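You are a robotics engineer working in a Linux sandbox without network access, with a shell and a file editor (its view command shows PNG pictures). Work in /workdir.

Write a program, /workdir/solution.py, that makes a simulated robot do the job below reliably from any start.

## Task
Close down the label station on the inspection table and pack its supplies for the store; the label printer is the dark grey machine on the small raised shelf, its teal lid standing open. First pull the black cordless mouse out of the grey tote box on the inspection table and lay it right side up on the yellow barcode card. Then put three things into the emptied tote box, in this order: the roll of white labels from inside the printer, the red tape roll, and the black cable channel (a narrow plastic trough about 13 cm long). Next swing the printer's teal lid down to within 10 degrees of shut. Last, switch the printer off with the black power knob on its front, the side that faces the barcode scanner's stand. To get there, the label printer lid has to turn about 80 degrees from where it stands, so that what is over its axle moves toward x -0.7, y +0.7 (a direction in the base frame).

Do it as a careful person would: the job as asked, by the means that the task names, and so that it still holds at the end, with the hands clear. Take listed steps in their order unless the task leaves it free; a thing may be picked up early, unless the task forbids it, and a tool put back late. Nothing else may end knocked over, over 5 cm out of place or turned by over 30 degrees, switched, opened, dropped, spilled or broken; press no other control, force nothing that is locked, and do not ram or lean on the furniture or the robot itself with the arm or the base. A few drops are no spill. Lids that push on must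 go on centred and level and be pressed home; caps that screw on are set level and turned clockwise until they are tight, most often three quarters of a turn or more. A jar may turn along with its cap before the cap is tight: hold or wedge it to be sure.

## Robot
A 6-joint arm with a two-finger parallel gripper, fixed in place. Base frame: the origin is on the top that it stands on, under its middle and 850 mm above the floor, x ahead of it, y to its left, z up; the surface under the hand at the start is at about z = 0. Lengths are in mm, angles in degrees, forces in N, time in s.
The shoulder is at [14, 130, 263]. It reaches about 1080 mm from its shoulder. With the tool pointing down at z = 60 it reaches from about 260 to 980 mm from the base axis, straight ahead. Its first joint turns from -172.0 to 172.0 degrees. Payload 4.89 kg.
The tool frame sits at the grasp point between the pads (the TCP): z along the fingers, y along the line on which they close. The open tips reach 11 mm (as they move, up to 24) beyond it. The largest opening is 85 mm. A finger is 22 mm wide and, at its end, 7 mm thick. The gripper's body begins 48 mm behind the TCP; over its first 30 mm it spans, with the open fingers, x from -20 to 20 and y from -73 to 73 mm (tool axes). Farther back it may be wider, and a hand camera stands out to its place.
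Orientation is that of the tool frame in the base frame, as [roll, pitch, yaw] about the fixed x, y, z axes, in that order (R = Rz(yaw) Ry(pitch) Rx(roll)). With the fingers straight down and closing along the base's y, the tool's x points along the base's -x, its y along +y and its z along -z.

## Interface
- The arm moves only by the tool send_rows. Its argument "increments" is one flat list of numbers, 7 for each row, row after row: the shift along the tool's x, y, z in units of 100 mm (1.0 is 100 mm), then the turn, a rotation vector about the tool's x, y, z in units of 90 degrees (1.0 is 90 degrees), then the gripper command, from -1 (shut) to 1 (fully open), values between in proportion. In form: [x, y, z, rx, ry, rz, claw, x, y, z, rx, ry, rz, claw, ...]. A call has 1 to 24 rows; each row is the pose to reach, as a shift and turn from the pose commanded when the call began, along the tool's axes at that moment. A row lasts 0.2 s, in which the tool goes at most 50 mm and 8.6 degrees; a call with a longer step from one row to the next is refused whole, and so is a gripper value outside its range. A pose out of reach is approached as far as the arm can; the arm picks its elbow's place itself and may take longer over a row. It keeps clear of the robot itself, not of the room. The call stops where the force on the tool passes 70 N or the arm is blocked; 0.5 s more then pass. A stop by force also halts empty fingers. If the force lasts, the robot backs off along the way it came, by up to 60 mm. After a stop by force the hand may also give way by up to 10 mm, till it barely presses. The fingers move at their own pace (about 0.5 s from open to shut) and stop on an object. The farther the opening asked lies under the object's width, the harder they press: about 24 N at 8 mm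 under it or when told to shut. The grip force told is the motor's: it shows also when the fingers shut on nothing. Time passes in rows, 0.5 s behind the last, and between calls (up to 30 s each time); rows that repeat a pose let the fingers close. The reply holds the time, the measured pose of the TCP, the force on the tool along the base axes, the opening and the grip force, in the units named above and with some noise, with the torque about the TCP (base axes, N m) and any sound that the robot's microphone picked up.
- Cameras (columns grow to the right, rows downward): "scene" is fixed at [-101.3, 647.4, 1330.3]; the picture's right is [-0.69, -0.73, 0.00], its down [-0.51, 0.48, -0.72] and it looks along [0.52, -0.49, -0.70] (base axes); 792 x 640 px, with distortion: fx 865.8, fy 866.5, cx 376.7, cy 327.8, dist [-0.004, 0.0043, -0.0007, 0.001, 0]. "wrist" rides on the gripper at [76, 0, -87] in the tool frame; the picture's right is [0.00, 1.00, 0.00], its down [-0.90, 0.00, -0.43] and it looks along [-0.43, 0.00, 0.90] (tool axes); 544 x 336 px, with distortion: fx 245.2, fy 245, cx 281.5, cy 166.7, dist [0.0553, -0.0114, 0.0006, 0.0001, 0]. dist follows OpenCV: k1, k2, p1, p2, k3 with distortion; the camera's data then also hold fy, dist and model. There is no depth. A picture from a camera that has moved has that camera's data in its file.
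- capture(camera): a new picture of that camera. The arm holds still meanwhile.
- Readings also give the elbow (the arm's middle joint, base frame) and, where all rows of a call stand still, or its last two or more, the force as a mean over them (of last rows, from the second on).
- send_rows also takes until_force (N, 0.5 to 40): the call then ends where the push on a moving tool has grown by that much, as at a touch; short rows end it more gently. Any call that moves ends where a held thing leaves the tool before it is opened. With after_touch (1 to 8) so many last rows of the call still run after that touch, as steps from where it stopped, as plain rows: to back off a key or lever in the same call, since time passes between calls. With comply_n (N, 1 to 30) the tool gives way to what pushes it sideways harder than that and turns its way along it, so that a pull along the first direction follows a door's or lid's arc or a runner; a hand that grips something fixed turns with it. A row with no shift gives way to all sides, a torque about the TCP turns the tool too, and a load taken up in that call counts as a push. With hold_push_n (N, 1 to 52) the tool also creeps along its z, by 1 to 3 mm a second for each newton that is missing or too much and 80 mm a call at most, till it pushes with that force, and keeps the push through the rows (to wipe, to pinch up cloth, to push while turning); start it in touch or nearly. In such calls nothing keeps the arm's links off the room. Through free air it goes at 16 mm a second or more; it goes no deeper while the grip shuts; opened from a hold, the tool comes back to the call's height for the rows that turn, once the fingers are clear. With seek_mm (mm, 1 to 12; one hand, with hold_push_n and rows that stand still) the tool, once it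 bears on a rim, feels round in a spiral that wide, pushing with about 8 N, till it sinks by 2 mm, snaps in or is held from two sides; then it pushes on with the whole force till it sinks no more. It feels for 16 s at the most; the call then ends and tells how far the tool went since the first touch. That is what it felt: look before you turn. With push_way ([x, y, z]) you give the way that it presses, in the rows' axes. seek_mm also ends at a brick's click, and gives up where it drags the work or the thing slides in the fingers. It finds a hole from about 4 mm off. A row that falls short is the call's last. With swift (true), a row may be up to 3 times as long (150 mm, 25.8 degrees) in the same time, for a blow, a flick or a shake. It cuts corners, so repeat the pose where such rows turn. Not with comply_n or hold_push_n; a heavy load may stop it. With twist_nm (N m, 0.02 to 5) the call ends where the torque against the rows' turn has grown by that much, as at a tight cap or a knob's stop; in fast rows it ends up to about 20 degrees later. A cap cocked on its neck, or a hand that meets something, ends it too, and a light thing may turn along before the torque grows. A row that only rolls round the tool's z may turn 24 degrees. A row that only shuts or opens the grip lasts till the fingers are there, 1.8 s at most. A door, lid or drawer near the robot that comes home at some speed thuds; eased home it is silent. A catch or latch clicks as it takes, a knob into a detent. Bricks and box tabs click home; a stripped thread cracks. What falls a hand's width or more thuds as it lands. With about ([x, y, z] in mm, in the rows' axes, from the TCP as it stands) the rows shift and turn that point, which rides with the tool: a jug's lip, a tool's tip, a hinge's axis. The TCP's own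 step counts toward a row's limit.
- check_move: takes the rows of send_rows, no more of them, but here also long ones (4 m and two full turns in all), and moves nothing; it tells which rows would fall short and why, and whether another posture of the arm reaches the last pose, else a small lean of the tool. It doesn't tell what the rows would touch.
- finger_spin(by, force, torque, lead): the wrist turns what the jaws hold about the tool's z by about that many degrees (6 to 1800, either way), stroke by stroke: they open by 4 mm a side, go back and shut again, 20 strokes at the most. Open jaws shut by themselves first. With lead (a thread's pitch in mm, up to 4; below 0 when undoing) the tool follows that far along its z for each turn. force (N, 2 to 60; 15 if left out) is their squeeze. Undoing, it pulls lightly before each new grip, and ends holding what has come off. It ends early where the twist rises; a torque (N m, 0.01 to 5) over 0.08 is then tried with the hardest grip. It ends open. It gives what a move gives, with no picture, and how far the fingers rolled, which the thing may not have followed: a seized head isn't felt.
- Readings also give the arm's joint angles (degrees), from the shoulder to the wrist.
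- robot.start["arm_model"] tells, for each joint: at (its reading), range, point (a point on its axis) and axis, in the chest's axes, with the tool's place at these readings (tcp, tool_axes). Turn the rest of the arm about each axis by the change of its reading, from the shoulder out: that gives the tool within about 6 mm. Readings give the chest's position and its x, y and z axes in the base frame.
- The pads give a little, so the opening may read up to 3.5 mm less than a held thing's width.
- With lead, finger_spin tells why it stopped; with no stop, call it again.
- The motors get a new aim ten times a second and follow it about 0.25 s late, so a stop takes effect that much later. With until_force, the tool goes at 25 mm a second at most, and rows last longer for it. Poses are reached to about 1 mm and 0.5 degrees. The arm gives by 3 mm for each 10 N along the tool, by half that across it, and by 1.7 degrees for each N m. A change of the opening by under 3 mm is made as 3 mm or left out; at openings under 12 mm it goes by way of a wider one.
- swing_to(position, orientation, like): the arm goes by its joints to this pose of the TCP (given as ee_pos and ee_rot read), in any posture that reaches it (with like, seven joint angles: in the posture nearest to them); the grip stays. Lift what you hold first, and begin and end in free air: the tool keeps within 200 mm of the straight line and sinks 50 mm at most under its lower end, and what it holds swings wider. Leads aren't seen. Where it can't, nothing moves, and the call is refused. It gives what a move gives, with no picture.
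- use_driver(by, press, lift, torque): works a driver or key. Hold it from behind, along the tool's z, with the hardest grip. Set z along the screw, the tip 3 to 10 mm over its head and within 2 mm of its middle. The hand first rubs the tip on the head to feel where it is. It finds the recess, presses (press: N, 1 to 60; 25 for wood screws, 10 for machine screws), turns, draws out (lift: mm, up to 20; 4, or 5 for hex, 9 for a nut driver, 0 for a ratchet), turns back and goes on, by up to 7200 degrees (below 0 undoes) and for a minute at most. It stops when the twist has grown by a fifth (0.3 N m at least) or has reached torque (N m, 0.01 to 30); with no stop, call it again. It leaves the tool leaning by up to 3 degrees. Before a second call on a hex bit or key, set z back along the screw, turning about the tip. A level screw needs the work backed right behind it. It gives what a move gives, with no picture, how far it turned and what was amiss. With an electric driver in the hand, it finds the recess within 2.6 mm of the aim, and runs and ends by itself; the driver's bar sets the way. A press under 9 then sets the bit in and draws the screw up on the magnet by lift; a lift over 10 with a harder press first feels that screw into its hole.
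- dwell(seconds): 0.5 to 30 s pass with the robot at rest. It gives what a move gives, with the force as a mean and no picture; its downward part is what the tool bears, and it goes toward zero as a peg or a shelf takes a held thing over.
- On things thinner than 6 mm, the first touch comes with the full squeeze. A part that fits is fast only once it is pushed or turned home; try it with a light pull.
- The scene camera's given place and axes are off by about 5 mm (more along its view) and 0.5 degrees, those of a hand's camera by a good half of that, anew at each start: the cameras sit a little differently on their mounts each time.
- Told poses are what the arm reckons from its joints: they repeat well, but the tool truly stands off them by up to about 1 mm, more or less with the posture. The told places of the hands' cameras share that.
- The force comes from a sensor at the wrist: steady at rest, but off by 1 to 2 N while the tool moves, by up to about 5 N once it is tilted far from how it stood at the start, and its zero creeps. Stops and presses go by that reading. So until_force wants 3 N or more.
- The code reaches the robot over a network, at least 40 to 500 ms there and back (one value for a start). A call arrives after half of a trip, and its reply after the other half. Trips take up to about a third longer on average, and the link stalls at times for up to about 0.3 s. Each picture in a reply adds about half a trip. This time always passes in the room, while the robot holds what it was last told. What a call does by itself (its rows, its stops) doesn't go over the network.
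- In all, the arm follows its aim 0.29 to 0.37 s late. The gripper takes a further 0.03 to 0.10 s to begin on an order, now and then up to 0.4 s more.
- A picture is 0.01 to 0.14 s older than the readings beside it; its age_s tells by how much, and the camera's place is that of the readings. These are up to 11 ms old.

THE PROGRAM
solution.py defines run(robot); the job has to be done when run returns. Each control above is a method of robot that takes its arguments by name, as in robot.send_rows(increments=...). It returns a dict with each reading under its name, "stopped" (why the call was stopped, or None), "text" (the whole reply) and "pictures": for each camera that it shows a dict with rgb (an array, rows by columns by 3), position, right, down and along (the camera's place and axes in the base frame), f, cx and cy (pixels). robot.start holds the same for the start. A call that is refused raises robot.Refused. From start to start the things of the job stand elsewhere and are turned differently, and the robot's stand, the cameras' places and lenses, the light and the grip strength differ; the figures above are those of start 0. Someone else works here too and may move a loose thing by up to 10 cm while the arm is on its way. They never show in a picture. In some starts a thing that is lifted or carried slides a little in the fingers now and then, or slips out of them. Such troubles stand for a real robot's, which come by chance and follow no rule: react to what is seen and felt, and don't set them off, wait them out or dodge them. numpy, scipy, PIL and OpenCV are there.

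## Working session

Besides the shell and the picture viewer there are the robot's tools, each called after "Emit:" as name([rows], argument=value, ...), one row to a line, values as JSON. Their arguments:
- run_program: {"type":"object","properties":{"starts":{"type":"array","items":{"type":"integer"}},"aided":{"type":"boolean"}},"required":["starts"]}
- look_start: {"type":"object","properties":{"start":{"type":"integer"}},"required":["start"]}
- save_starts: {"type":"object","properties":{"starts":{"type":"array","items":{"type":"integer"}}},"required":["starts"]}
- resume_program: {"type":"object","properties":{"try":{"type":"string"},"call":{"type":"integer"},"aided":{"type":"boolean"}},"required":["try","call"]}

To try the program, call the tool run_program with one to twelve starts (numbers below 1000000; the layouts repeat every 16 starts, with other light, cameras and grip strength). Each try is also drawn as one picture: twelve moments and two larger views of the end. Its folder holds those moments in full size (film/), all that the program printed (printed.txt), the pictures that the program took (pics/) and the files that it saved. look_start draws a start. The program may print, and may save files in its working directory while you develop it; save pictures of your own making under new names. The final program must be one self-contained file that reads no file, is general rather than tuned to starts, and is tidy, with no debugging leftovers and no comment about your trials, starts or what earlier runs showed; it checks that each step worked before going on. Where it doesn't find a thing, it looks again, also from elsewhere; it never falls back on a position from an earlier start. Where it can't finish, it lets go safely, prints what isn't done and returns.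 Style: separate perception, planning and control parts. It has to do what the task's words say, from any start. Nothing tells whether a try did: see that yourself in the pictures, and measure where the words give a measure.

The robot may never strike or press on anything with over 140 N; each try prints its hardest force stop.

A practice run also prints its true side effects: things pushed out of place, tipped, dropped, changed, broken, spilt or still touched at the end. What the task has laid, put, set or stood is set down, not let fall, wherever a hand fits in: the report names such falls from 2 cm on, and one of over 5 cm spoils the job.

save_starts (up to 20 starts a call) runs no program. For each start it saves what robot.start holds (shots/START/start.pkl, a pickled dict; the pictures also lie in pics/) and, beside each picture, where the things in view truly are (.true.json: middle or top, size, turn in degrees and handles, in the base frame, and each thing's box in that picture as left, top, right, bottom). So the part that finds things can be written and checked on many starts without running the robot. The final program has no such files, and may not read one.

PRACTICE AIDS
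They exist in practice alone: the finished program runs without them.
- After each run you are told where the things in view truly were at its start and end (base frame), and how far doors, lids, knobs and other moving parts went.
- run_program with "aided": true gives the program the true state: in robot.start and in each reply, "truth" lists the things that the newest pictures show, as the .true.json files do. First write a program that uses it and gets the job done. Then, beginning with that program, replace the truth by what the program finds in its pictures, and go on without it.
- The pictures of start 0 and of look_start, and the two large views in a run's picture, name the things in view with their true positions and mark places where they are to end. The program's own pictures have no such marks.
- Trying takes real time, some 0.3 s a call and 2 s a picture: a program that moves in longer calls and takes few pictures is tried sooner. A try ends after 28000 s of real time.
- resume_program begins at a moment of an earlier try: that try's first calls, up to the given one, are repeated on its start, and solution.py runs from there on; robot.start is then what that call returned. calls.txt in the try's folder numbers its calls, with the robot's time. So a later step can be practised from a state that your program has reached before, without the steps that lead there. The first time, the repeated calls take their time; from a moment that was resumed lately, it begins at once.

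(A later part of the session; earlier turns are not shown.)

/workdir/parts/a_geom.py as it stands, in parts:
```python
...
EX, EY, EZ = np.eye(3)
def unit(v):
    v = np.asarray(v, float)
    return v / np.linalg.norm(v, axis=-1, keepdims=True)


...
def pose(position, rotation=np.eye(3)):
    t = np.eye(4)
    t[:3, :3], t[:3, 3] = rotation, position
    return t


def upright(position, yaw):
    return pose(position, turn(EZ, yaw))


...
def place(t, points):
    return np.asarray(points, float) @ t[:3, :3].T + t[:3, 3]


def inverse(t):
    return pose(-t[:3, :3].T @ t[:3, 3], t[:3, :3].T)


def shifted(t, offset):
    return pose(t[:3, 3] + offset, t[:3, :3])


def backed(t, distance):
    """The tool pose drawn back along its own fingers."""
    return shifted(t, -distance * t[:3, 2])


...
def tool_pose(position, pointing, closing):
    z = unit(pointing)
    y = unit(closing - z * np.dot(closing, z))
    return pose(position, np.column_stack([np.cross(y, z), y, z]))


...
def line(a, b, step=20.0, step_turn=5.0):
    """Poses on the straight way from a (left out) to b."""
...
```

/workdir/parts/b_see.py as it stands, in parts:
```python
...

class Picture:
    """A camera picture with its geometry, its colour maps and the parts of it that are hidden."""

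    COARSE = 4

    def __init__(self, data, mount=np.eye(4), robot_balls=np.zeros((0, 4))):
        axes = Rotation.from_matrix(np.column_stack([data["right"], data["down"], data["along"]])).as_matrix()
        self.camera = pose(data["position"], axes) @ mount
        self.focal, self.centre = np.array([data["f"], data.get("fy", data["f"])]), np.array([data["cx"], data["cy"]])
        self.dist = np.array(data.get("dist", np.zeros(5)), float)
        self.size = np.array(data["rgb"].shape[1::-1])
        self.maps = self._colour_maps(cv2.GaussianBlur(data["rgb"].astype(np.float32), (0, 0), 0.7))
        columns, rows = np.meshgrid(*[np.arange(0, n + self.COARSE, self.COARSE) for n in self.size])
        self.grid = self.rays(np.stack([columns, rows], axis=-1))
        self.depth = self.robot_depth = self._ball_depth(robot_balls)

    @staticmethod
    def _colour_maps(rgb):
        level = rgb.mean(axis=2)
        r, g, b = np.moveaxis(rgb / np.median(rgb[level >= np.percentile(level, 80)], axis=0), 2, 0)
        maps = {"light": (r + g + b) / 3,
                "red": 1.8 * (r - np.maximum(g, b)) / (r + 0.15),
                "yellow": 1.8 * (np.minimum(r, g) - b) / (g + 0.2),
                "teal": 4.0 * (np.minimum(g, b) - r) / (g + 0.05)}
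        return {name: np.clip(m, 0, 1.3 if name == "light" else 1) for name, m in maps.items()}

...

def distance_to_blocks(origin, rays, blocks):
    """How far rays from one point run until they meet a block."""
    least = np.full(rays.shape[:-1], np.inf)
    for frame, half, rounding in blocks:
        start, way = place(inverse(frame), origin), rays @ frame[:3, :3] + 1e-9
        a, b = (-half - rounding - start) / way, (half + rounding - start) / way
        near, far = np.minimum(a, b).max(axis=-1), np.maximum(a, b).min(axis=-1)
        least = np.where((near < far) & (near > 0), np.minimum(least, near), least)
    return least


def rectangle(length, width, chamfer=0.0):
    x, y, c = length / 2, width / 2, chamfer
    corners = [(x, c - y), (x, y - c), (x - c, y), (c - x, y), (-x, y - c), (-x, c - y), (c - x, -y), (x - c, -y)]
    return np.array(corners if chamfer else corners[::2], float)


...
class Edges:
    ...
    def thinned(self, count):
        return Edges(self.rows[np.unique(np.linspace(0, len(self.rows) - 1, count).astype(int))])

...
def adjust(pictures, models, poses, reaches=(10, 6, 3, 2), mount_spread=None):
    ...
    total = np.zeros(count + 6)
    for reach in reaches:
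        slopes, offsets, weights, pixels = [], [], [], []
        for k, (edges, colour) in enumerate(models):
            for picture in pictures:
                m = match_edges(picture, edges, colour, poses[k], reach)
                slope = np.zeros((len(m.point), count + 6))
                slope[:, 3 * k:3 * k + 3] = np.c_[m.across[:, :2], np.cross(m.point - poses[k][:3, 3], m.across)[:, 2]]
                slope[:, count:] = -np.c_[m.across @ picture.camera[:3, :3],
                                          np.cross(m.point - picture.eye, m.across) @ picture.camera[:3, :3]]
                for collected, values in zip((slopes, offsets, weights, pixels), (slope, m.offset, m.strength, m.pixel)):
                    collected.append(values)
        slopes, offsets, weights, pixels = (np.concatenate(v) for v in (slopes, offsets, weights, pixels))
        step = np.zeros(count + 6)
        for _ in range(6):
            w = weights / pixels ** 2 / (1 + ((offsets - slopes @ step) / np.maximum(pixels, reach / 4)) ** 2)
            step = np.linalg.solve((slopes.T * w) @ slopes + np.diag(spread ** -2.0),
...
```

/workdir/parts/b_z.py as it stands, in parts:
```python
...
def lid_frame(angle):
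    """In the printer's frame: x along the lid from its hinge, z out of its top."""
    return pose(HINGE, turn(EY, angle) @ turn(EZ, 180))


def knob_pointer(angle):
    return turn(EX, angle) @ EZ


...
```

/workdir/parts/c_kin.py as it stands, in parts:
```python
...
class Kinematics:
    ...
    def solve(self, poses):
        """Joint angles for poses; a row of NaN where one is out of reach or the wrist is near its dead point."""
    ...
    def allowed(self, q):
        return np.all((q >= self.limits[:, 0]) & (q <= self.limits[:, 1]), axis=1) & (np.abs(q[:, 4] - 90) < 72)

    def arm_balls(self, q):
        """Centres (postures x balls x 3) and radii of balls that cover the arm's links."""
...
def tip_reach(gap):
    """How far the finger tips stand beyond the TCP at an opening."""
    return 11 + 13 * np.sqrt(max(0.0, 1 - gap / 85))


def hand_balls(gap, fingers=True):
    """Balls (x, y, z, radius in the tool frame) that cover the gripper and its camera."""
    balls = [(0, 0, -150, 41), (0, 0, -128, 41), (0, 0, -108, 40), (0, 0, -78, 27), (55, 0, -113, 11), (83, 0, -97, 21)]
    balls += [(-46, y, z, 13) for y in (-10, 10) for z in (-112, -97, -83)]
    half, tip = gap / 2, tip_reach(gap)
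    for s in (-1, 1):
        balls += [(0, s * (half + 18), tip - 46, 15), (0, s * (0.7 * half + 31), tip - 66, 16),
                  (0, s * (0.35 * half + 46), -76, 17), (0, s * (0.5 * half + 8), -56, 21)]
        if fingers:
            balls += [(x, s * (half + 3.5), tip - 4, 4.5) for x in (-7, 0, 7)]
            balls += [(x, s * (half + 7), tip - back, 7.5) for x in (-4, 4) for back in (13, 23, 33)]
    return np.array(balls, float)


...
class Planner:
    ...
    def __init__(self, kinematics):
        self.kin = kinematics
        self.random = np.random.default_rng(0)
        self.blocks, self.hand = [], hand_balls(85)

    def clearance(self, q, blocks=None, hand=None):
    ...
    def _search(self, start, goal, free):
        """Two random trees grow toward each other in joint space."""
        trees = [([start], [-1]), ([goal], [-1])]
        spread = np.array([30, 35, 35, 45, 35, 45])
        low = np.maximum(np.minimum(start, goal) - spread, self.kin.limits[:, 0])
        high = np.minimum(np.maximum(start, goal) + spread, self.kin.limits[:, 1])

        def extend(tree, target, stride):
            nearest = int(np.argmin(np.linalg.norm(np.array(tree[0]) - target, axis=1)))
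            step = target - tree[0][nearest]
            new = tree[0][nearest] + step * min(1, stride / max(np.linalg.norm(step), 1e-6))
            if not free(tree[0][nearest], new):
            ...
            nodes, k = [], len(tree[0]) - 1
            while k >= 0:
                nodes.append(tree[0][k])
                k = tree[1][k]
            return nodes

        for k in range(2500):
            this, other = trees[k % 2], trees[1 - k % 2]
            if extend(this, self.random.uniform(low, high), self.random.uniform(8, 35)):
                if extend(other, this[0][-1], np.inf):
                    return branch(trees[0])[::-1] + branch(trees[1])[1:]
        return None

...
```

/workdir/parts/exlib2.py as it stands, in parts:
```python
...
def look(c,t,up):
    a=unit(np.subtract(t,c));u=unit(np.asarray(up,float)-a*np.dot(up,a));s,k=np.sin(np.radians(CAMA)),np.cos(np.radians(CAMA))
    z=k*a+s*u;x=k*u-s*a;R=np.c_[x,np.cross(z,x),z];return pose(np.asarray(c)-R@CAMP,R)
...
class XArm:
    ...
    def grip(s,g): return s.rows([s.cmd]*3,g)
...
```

View /workdir/view/a.png

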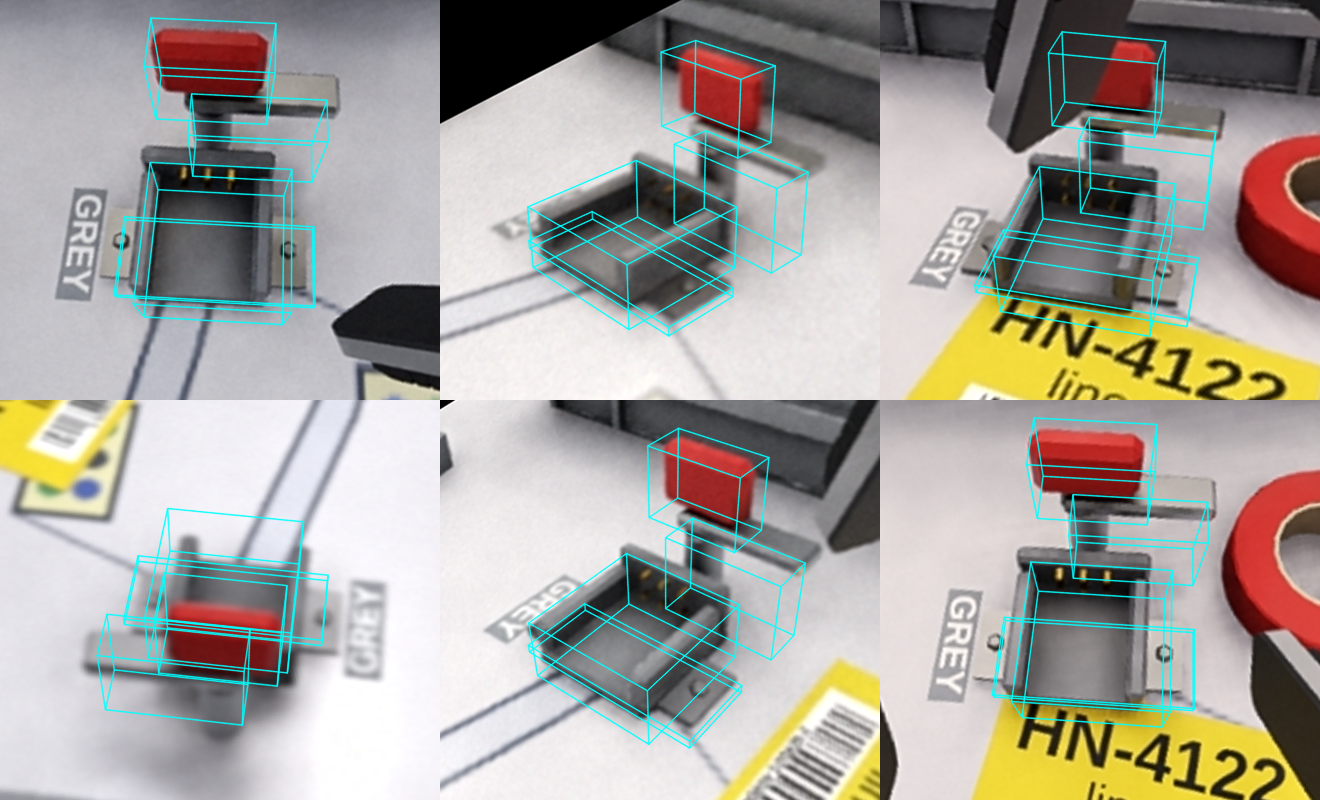

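```bash
cd /workdir; python - <<'E'
s=open('parts/b_see.py').read()
a=s.index('class Picture:');b=s.index('def distance_to_blocks')
s=s[:a]+'''class Camera:
    """A lens at a place: where points fall in its picture, and which of them the robot or a block hides."""

    COARSE = 4

    def __init__(self, data, where, robot_balls):
        self.pose = where
        self.focal, self.centre = np.array([data["f"], data.get("fy", data["f"])]), np.array([data["cx"], data["cy"]])
        self.dist = np.array(data.get("dist", np.zeros(5)), float)
        self.size = np.array(data["rgb"].shape[1::-1])
        columns, rows = np.meshgrid(*[np.arange(0, n + self.COARSE, self.COARSE) for n in self.size])
        self.grid = self.rays(np.stack([columns, rows], axis=-1))
        self.depth = self.robot_depth = self._ball_depth(robot_balls)

    @staticmethod
    def told_pose(data):
        axes = np.column_stack([data["right"], data["down"], data["along"]])
        return pose(data["position"], Rotation.from_matrix(axes).as_matrix())

    @property
    def eye(self):
        return self.pose[:3, 3]

    def rays(self, pixels):
        flat = ((np.asarray(pixels, float) - self.centre) / self.focal).reshape(-1, 1, 2)
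        flat = cv2.undistortPoints(flat, np.eye(3), self.dist)[:, 0]
        return unit(np.c_[flat, np.ones(len(flat))] @ self.pose[:3, :3].T).reshape(np.shape(pixels)[:-1] + (3,))

    def project(self, points):
        local = (points - self.eye) @ self.pose[:3, :3]
        x, y = (np.clip(local[..., k] / np.maximum(local[..., 2], 1e-3), -1.8, 1.8) for k in (0, 1))
        k1, k2, p1, p2, k3 = self.dist
        r2 = x * x + y * y
        gain = 1 + r2 * (k1 + r2 * (k2 + r2 * k3))
        bent = [x * gain + 2 * p1 * x * y + p2 * (r2 + 2 * x * x), y * gain + 2 * p2 * x * y + p1 * (r2 + 2 * y * y)]
        return np.stack(bent, axis=-1) * self.focal + self.centre

    def shows(self, points):
        pixels = self.project(points)
        inside = np.all((pixels > 3) & (pixels < self.size - 4), axis=-1)
        cells = np.rint(np.clip(pixels, 0, self.size - 1) / self.COARSE).astype(int)
        return inside & (np.linalg.norm(points - self.eye, axis=-1) < self.depth[cells[..., 1], cells[..., 0]] + 8)

    def screened(self, blocks):
        """From now on, whatever lies behind these blocks counts as hidden."""
        self.depth = np.minimum(self.robot_depth, distance_to_blocks(self.eye, self.grid, blocks))
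        return self

    def _ball_depth(self, balls):
        depth = np.full(self.grid.shape[:2], np.inf)
        for centre, radius in zip(balls[:, :3] - self.eye, balls[:, 3] + 2):
            if np.linalg.norm(centre) > radius + 15:
                along = self.grid @ centre
                met = (along > 0) & (centre @ centre - along ** 2 < radius ** 2)
                depth[met] = np.minimum(depth[met], along[met] - radius)
        return depth


class Picture(Camera):
    """A camera with the colour maps of its picture, balanced on the white table."""

    def __init__(self, data, where, robot_balls):
        super().__init__(data, where, robot_balls)
        rgb = cv2.GaussianBlur(data["rgb"].astype(np.float32), (0, 0), 0.7)
        level = rgb.mean(axis=2)
        r, g, b = np.moveaxis(rgb / np.median(rgb[level >= np.percentile(level, 80)], axis=0), 2, 0)
        self.maps = {"light": np.minimum((r + g + b) / 3, 1.3),
                     "red": np.clip(1.8 * (r - np.maximum(g, b)) / (r + 0.15), 0, 1),
                     "yellow": np.clip(1.8 * (np.minimum(r, g) - b) / (g + 0.2), 0, 1),
                     "teal": np.clip(4.0 * (np.minimum(g, b) - r) / (g + 0.05), 0, 1)}

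    def sample(self, colour, points):
        pixels = self.project(points)
        return ndimage.map_coordinates(self.maps[colour], [pixels[..., 1], pixels[..., 0]], order=1, mode="nearest")


'''+s[b:]
s=s.replace('picture.camera','picture.pose')
open('parts/b_see.py','w').write(s)

s=open('parts/c_kin.py').read()
a=s.index('def hand_balls');b=s.index('    @staticmethod\n    def between')
s=s[:a]+'''def body_balls(gap):
    """Balls (x, y, z, radius in the tool frame) that cover the gripper and its camera, up to the fingers."""
    balls = [(0, 0, -150, 41), (0, 0, -128, 41), (0, 0, -108, 40), (0, 0, -78, 27), (55, 0, -113, 11), (83, 0, -97, 21)]
    balls += [(-46, y, z, 13) for y in (-10, 10) for z in (-112, -97, -83)]
    half, tip = gap / 2, tip_reach(gap)
    for s in (-1, 1):
        balls += [(0, s * (half + 18), tip - 46, 15), (0, s * (0.7 * half + 31), tip - 66, 16),
                  (0, s * (0.35 * half + 46), -76, 17), (0, s * (0.5 * half + 8), -56, 21)]
    return np.array(balls, float)


def finger_balls(gap):
    half, tip = gap / 2, tip_reach(gap)
    return np.array([(x, s * (half + 3.5), tip - 4, 4.5) for s in (-1, 1) for x in (-7, 0, 7)]
                    + [(x, s * (half + 7), tip - back, 7.5) for s in (-1, 1) for x in (-4, 4) for back in (13, 23, 33)])


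def moved_balls(t, balls):
    return np.c_[place(t, balls[:, :3]), balls[:, 3]]


def block(frame, low, high, rounding=0.0):
    """An obstacle: the pose of a box's middle, its half sizes and the radius of its edges."""
    low, high = np.array(low, float), np.array(high, float)
    return frame @ pose((low + high) / 2), (high - low) / 2 - rounding, rounding


def block_distance(points, obstacle):
    frame, half, rounding = obstacle
    d = np.abs((points - frame[:3, 3]) @ frame[:3, :3]) - half
    return np.linalg.norm(np.maximum(d, 0), axis=-1) + np.minimum(d.max(axis=-1), 0) - rounding


ROBOT_MAST = block(np.eye(4), (-150, -215, 0), (-25, -105, 960))
ROBOT_STAND = block(np.eye(4), (-160, -212, 0), (155, 137, 105))
ROBOT_TRUNK = block(np.eye(4), (-15, -75, 0), (135, 75, 335))


class Planner:
    """Finds postures and paths that keep the arm, the hand and its load clear of a list of blocks."""

    TRAVEL_CLEARANCE = 22.0
    TRAVEL_FLOOR, LANDING_FLOOR = 60.0, 20.0
    NO_POSTURE = -1000.0

    def __init__(self, kinematics, blocks, gap, load=np.zeros((0, 4))):
        self.kin, self.blocks = kinematics, blocks
        self.tips = np.vstack([finger_balls(gap), load])
        self.hand = np.vstack([body_balls(gap), self.tips])

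    def clearance(self, q, landing=False):
        """For rows of joint angles: the least distance to anything. Fingers that are landing may near the table."""
        q = np.atleast_2d(q)
        valid = self.kin.allowed(q)
        result = np.full(len(q), self.NO_POSTURE)
        if not valid.any():
            return result
        *_, rotation, tcp = self.kin.links(q[valid])
        arm, arm_radii = self.kin.arm_balls(q[valid])
        centres = np.concatenate([arm, tcp[:, None] + self.hand[:, :3] @ rotation.transpose(0, 2, 1)], axis=1)
        radii = np.r_[arm_radii, self.hand[:, 3]]
        heights = centres[..., 2] - radii
        least = (heights[:, :-len(self.tips)] - self.LANDING_FLOOR if landing else heights - self.TRAVEL_FLOOR).min(axis=1)
        for obstacle, first in [(b, 0) for b in self.blocks] + [(ROBOT_MAST, 0), (ROBOT_STAND, 7), (ROBOT_TRUNK, 17)]:
            least = np.minimum(least, (block_distance(centres[:, first:], obstacle) - radii[first:]).min(axis=1))
        for links, first in ((slice(0, 7), 19), (slice(11, 19), 36)):
            apart = np.linalg.norm(centres[:, links, None] - centres[:, None, first:], axis=3)
            least = np.minimum(least, (apart - radii[links, None] - radii[first:]).min(axis=(1, 2)) + 10)
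        result[valid] = least
        return result

    def path_clearance(self, poses, landing=False):
        """The least clearance along consecutive tool poses."""
        q = self.kin.solve(poses)
        if np.isnan(q).any() or (len(q) > 1 and np.abs(np.diff(q, axis=0)).max() > 45):
            return self.NO_POSTURE
        return self.clearance(q, landing).min()

'''+s[b:]
s=s.replace("        trees = [([start], [-1]), ([goal], [-1])]\n","        random = np.random.default_rng(0)\n        trees = [([start], [-1]), ([goal], [-1])]\n").replace("self.random.","random.")
s+='''def joint_distance(q, reference):
    return np.nan_to_num(np.abs(q - reference) @ [1, 1, 1, 0.5, 0.5, 0.4])


'''
open('parts/c_kin.py','w').write(s)
E
cat > parts/d_plan.py <<'E'
# ======================================================================================
# Planning: the station's shape, views, grips, and the moves at the printer
# ======================================================================================

def station_blocks(printer):
    """The fixed furniture, in the frame of the printer that is part of it."""
    monitor = [((-205, 47, 502), (-181, 600, 818)), ((-185, 120, 540), (-145, 460, 770))]
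    gantry = [((-153, 162, 0), (-107, 208, 1300)), ((-153, -1500, 897), (-107, 208, 1300))]
    shelf = [((-227, -177, 179), (84, 167, 201)), ((-145, -160, 155), (65, 167, 180))]
    machine = [((-151, -138, 200), (79, 138, 291)), ((-151, -138, 280), (-79, 138, 381), 12),
               ((-165, -106, 299), (-150, -74, 331))]
    parts_bin = [((-30, -30, 0), (195, 150, 130))]
    clamp = [((-262, -525, 0), (-216, -478, 23)), ((-272, -521, 0), (-206, -492, 5)),
             ((-259, -474, 0), (-221, -455, 60)), ((-225, -474, 0), (-200, -455, 36))]
    scanner = [block(printer @ upright((-452, 50, 0), -125), (-70, -42, 105), (64, 42, 278)),
               block(printer, (-485, 10, 0), (-375, 120, 20))]
    return [block(printer, *box) for box in monitor + gantry + shelf + machine + parts_bin + clamp] + scanner


def lid_blocks(printer, angle, handle=True):
    boxes = [((-6, -141, -5), (154, 141, 3)), ((147, -141, -107), (154, 141, 3)),
             ((-3, -141, -107), (154, -133, 3)), ((-3, 133, -107), (154, 141, 3))]
    return [block(printer @ lid_frame(angle), *box) for box in boxes + [((150, -54, -29), (199, 54, -14))] * handle]


def tote_blocks(tote):
    walls = [((-151, -101, 0), (151, -88, 100)), ((-151, 88, 0), (151, 101, 100)),
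             ((-151, -101, 0), (-138, 101, 100)), ((138, -101, 0), (151, 101, 100))]
    return [block(tote, *wall) for wall in walls]


TOTE_FLOOR, TOTE_INSIDE = 4.0, np.array([138.0, 88.0])
TABLE_MIDDLE, TABLE_HALF = np.array([-90.0, -400.0, 0.0]), np.array([540.0, 580.0])
SURVEY_SPOTS = [(150, -230, 0), (-60, -500, 0), (-20, -220, 0), (290, -130, 0), (220, -480, 0), (-260, -600, 0),
                (0, -760, 0), (-330, -90, 0), (-480, -280, 0), (-90, -60, 0), (280, -760, 0)]

# A thing that is handled: its size, its width between the fingers, the places along it where it can be taken, how
# high over its foot the finger tips then are, and how far it stands out beyond the edges of its look.
Thing = namedtuple("Thing", "name look size width offsets tip_height margin", defaults=(None,) * 5)
MOUSE = Thing("mouse", MOUSE_FLAT, (110, 60, 34), 60, (0, -12, 12), 4, 1.5)
ROLL = Thing("label roll", ROLL_LYING, (77, 60, 77), 60, (0,), None, 3)
TAPE = Thing("red tape roll", TAPE_FLAT, (68, 68, 19), 68, (0,), 3, 1)
CHANNEL = Thing("cable channel", CHANNEL_FLAT, (130, 39, 24), 26, (-21, 21), 3, 6)
TOTE = Thing("tote box", TOTE_OPEN, (300, 200, 100))
CARD = Thing("barcode card", CARD_FLAT, (100, 65, 1))

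Grip = namedtuple("Grip", "tool tilt cost")
Landing = namedtuple("Landing", "cost index tool hover")
DOWN = np.diag([-1.0, 1.0, -1.0])
HOVER = 135.0
ROLL_BEYOND_TCP = 32.0


def thing_block(thing, where, grown=0.0):
    half = np.array(thing.size) / 2 + grown
    return block(where @ pose(thing.size[2] / 2 * EZ), -half, half, min(thing.size) / 5)


def outline_points(thing, where):
    return place(where, np.c_[rectangle(*thing.size[:2], min(thing.size[:2]) / 5), np.full(8, thing.size[2])])


def load_balls(thing, grip):
    points = thing.look.edges.thinned(48).point
    return np.c_[place(inverse(grip.tool), points), np.full(len(points), thing.margin)]


def opening_for(thing):
    return min(85, max(thing.width + 22, thing.size[1] + 10))


def release_opening(thing):
    return thing.width + 12


def grips(thing):
    """Tool poses in the thing's frame, with the fingers closing level across it."""
    found = []
    for yaw in range(0, 360, 180 if thing.look.period else 15):
        for tilt in (0, 10, -10, 20, -20, 32, -32, 45, -45, 58, -58):
            rotation = turn(EZ, yaw) @ turn(EY, tilt) @ DOWN
            z = rotation[:, 2]
            for offset in thing.offsets:
                if thing is ROLL:
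                    tcp = thing.size[2] / 2 * EZ - ROLL_BEYOND_TCP * z
                else:
                    tip = offset * EX + (thing.tip_height + 11 * np.hypot(*z[:2])) * EZ + 8 * z * (1, 1, 0)
                    tcp = tip - tip_reach(thing.width) * z
                found.append(Grip(pose(tcp, rotation), tilt, 0.12 * abs(tilt) + 0.25 * abs(offset)))
    return found


def places_on_card(card):
    """Poses for the mouse with their costs: the nearer to the card's middle and line, the better."""
    spots = [(x, y, yaw) for x in range(-28, 29, 7) for y in range(-20, 21, 5) for yaw in range(0, 360, 15)]
    poses = np.array([card @ upright((x, y, 1), yaw) for x, y, yaw in spots])
    return poses, np.array([0.02 * x * x + 0.04 * y * y + 8 * abs(np.sin(np.radians(yaw))) for x, y, yaw in spots])


def places_in_tote(tote, thing):
    """Poses on the tote's floor with their costs. The roll and the tape keep to the ends, to leave room."""
    wanted = {ROLL.name: 92, TAPE.name: -85}.get(thing.name, -5)
    yaws = range(0, 360, 90 if thing is ROLL else 30)
    spots = [(x, y, yaw) for x in range(-102, 103, 6) for y in range(-50, 51, 10) for yaw in yaws]
    poses = np.array([tote @ upright((x, y, TOTE_FLOOR), yaw) for x, y, yaw in spots])
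    return poses, np.array([0.12 * abs(x - wanted) + 0.02 * abs(y) for x, y, _ in spots])


def places_on_table(middle):
    spots = [(x, y, yaw) for x in range(-100, 101, 25) for y in range(-100, 101, 25) for yaw in range(0, 360, 45)]
    return np.array([upright(middle + (x, y, 0), yaw) for x, y, yaw in spots]), np.zeros(len(spots))


def tightness(clearance):
    return np.where(clearance < 1.5, np.inf, np.maximum(15 - clearance, 0) ** 2 / 10)


def landings(planner, tools, costs, clutter, reference):
    """Yields the tool poses that can be reached from above, about the cheapest first, each with its hover pose."""
    tips = tools[:, None, :3, 3] + planner.tips[:, :3] @ tools[:, :3, :3].transpose(0, 2, 1)
    room = np.min([(block_distance(tips, b) - planner.tips[:, 3]).min(axis=1) for b in planner.blocks], axis=0)
    q = planner.kin.solve(tools)
    costs = costs + 0.01 * joint_distance(q, reference)
    if len(clutter):
        apart = spatial.cKDTree(clutter[:, :2]).query(tips[..., :2], distance_upper_bound=30)[0] - planner.tips[:, 3]
        costs = costs + np.clip(12 - np.where(tips[..., 2] < 28, apart, 30).min(axis=1), 0, 12) ** 2 / 8
    kept = np.flatnonzero((room > 1.5) & ~np.isnan(q[:, 0]))
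    kept = kept[np.argsort(costs[kept] + tightness(room[kept]))[:900]]
    bounds = costs[kept] + tightness(planner.clearance(q[kept], landing=True))
    ready = []
    for bound, k in sorted(zip(bounds, kept))[:120]:
        ready.sort(key=lambda landing: -landing.cost)
        while ready and ready[-1].cost <= bound:
            yield ready.pop()
        if np.isinf(bound):
            break
        tool = tools[k]
        ways = [(shifted(tool, HOVER * EZ), 0.0)] * int(tool[2, 2] < -0.93) + [(backed(tool, HOVER), 1.0)]
        options = [(extra + tightness(planner.path_clearance([tool] + line(tool, hover, 8), landing=True)), hover)
                   for hover, extra in ways if planner.path_clearance([hover]) > 5]
        cost, hover = min(options, key=lambda option: option[0], default=(np.inf, None))
        if np.isfinite(cost):
            ready.append(Landing(costs[k] + cost, k, tool, hover))
    yield from sorted(ready, key=lambda landing: landing.cost)


def camera_poses(eye, target, aims, rolls=range(0, 360, 20)):
    """Camera poses at one place that have the target the given angles above the picture's middle."""
    level = tool_pose(eye, target - eye, np.array([0.8, 0.6, 0.01]))
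    return [level @ pose((0, 0, 0), turn(EZ, roll) @ turn(EX, -aim)) for roll in rolls for aim in aims]


def eyes_over(target, distance):
    """Places to look down on a point from, each with a cost."""
    ways = [(0, 0)] + [(lean, bearing) for lean in (18, 36, 54) for bearing in range(0, 360, 45)]
    return [(target + distance * turn(EZ, bearing) @ turn(EY, lean) @ EZ, 0.2 * lean) for lean, bearing in ways]


def ranked_views(planner, hand_camera, screens, eyes, points, reference, margin):
    """Tool poses from which the hand camera sees most of the points, the best first."""
    tools, costs, open_rays = [], [], []
    for eye, cost in eyes:
        free = distance_to_blocks(eye, unit(points - eye), screens) > np.linalg.norm(points - eye, axis=1) - 8
        for camera in camera_poses(eye, points.mean(axis=0), (4, 14, 24)):
            tools.append(camera @ inverse(hand_camera.pose))
            costs.append(cost)
            open_rays.append(free)
    tools = np.array(tools)
    local = (points - tools[:, None, :3, 3]) @ tools[:, :3, :3]
    seen = (hand_camera.shows(local) & np.array(open_rays)).mean(axis=1)
    border = np.abs(2 * hand_camera.project(local) / hand_camera.size - 1).max(axis=(1, 2))
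    q = planner.kin.solve(tools)
    clearance = planner.clearance(q)
    costs = (np.array(costs) + 60 * (1 - seen) + 6 * np.minimum(border, 1) + 0.03 * joint_distance(q, reference)
             + 0.3 * np.maximum(margin + 15 - clearance, 0))
    return [tools[k] for k in np.argsort(costs) if clearance[k] >= margin and seen[k] > 0.3]


def leaning(position, pitch, lean):
    """In the printer's frame: the tool pitched forward from straight down, its camera on top, and leant sideways."""
    return tool_pose(position, turn(EY, -pitch) @ -EZ, -EY) @ pose((0, 0, 0), turn(EX, lean))


def way_to_cradle(printer):
    """From outside the printer, between its head and its open lid, to the grip on the roll."""
    stations = [((-200, -90, 480), 60, 40), ((-85, -20, 470), 52, 40), ((-58, 0, 409), 62, 4),
                ((-28, 0, 378), 47, 2), ((-14, 0, 353), 26, 5)]
    return [printer @ leaning(*station) for station in stations]


LID_HANDLE = np.array([191.5, 0, -21.4])
LID_PULLED = 25


def handle_grip(printer, angle, lean):
    """The tool with its fingers on either side of the lid's handle bar."""
    pointing = turn(EY, -np.interp(angle, (25, 40, 60, 85), (60, 52, 42, 32))) @ -EZ
    square = tool_pose(place(lid_frame(angle), LID_HANDLE), pointing, np.cross(EY, pointing))
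    return printer @ backed(square @ pose((0, 0, 0), turn(EY, -lean)), 10)


def lid_push(printer, angle, yaw):
    """The shut finger tips on top of the lid."""
    touch = place(lid_frame(angle), (125, 70, 0))
    return printer @ backed(tool_pose(touch, (0.3, 0.15, -1), turn(EZ, yaw) @ EY), tip_reach(0))


def knob_grip(printer, angle, tilt):
    """The fingers on the knob's blade, tilted in the blade's plane so that the hand passes over the shelf."""
    blade = knob_pointer(-angle)
    pointing = np.cos(np.radians(tilt)) * EX - np.sin(np.radians(tilt)) * blade
    upper_corner = 23.5 * pointing + 11 * np.cross(pointing, np.cross(blade, EX))
    return printer @ tool_pose(KNOB + 2 * blade - upper_corner, pointing, np.cross(blade, EX))


E
python - <<'E'
import numpy as np
from scipy.spatial.transform import Rotation
turn=lambda a,d:Rotation.from_rotvec(np.array(a)*np.radians(d)).as_matrix()
k=45;print('ex2 blade',[0,-np.sin(np.radians(k)),np.cos(np.radians(k))],'pointer',turn([1,0,0],k)@[0,0,1])
b=turn([1,0,0],k)@[0,0,1];EX=np.array([1.,0,0]);c,s=np.cos(np.radians(38)),np.sin(np.radians(38));z=c*EX-s*b
print(s*EX+c*b,np.cross(z,np.cross(b,EX)));print(turn([0,1,0],-26)@[0,0,-1], -np.cross(z,[0,1,0]),np.cross([0,1,0],z))
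E
```

```text
ex2 blade [0, np.float64(-0.7071067811865475), np.float64(0.7071067811865476)] pointer [ 0.         -0.70710678  0.70710678]
[ 0.61566148 -0.55720775  0.55720775] [ 0.61566148 -0.55720775  0.55720775]
[ 0.43837115  0.         -0.89879405] [-0.4353384   0.         -0.78801075] [-0.4353384   0.         -0.78801075]
```

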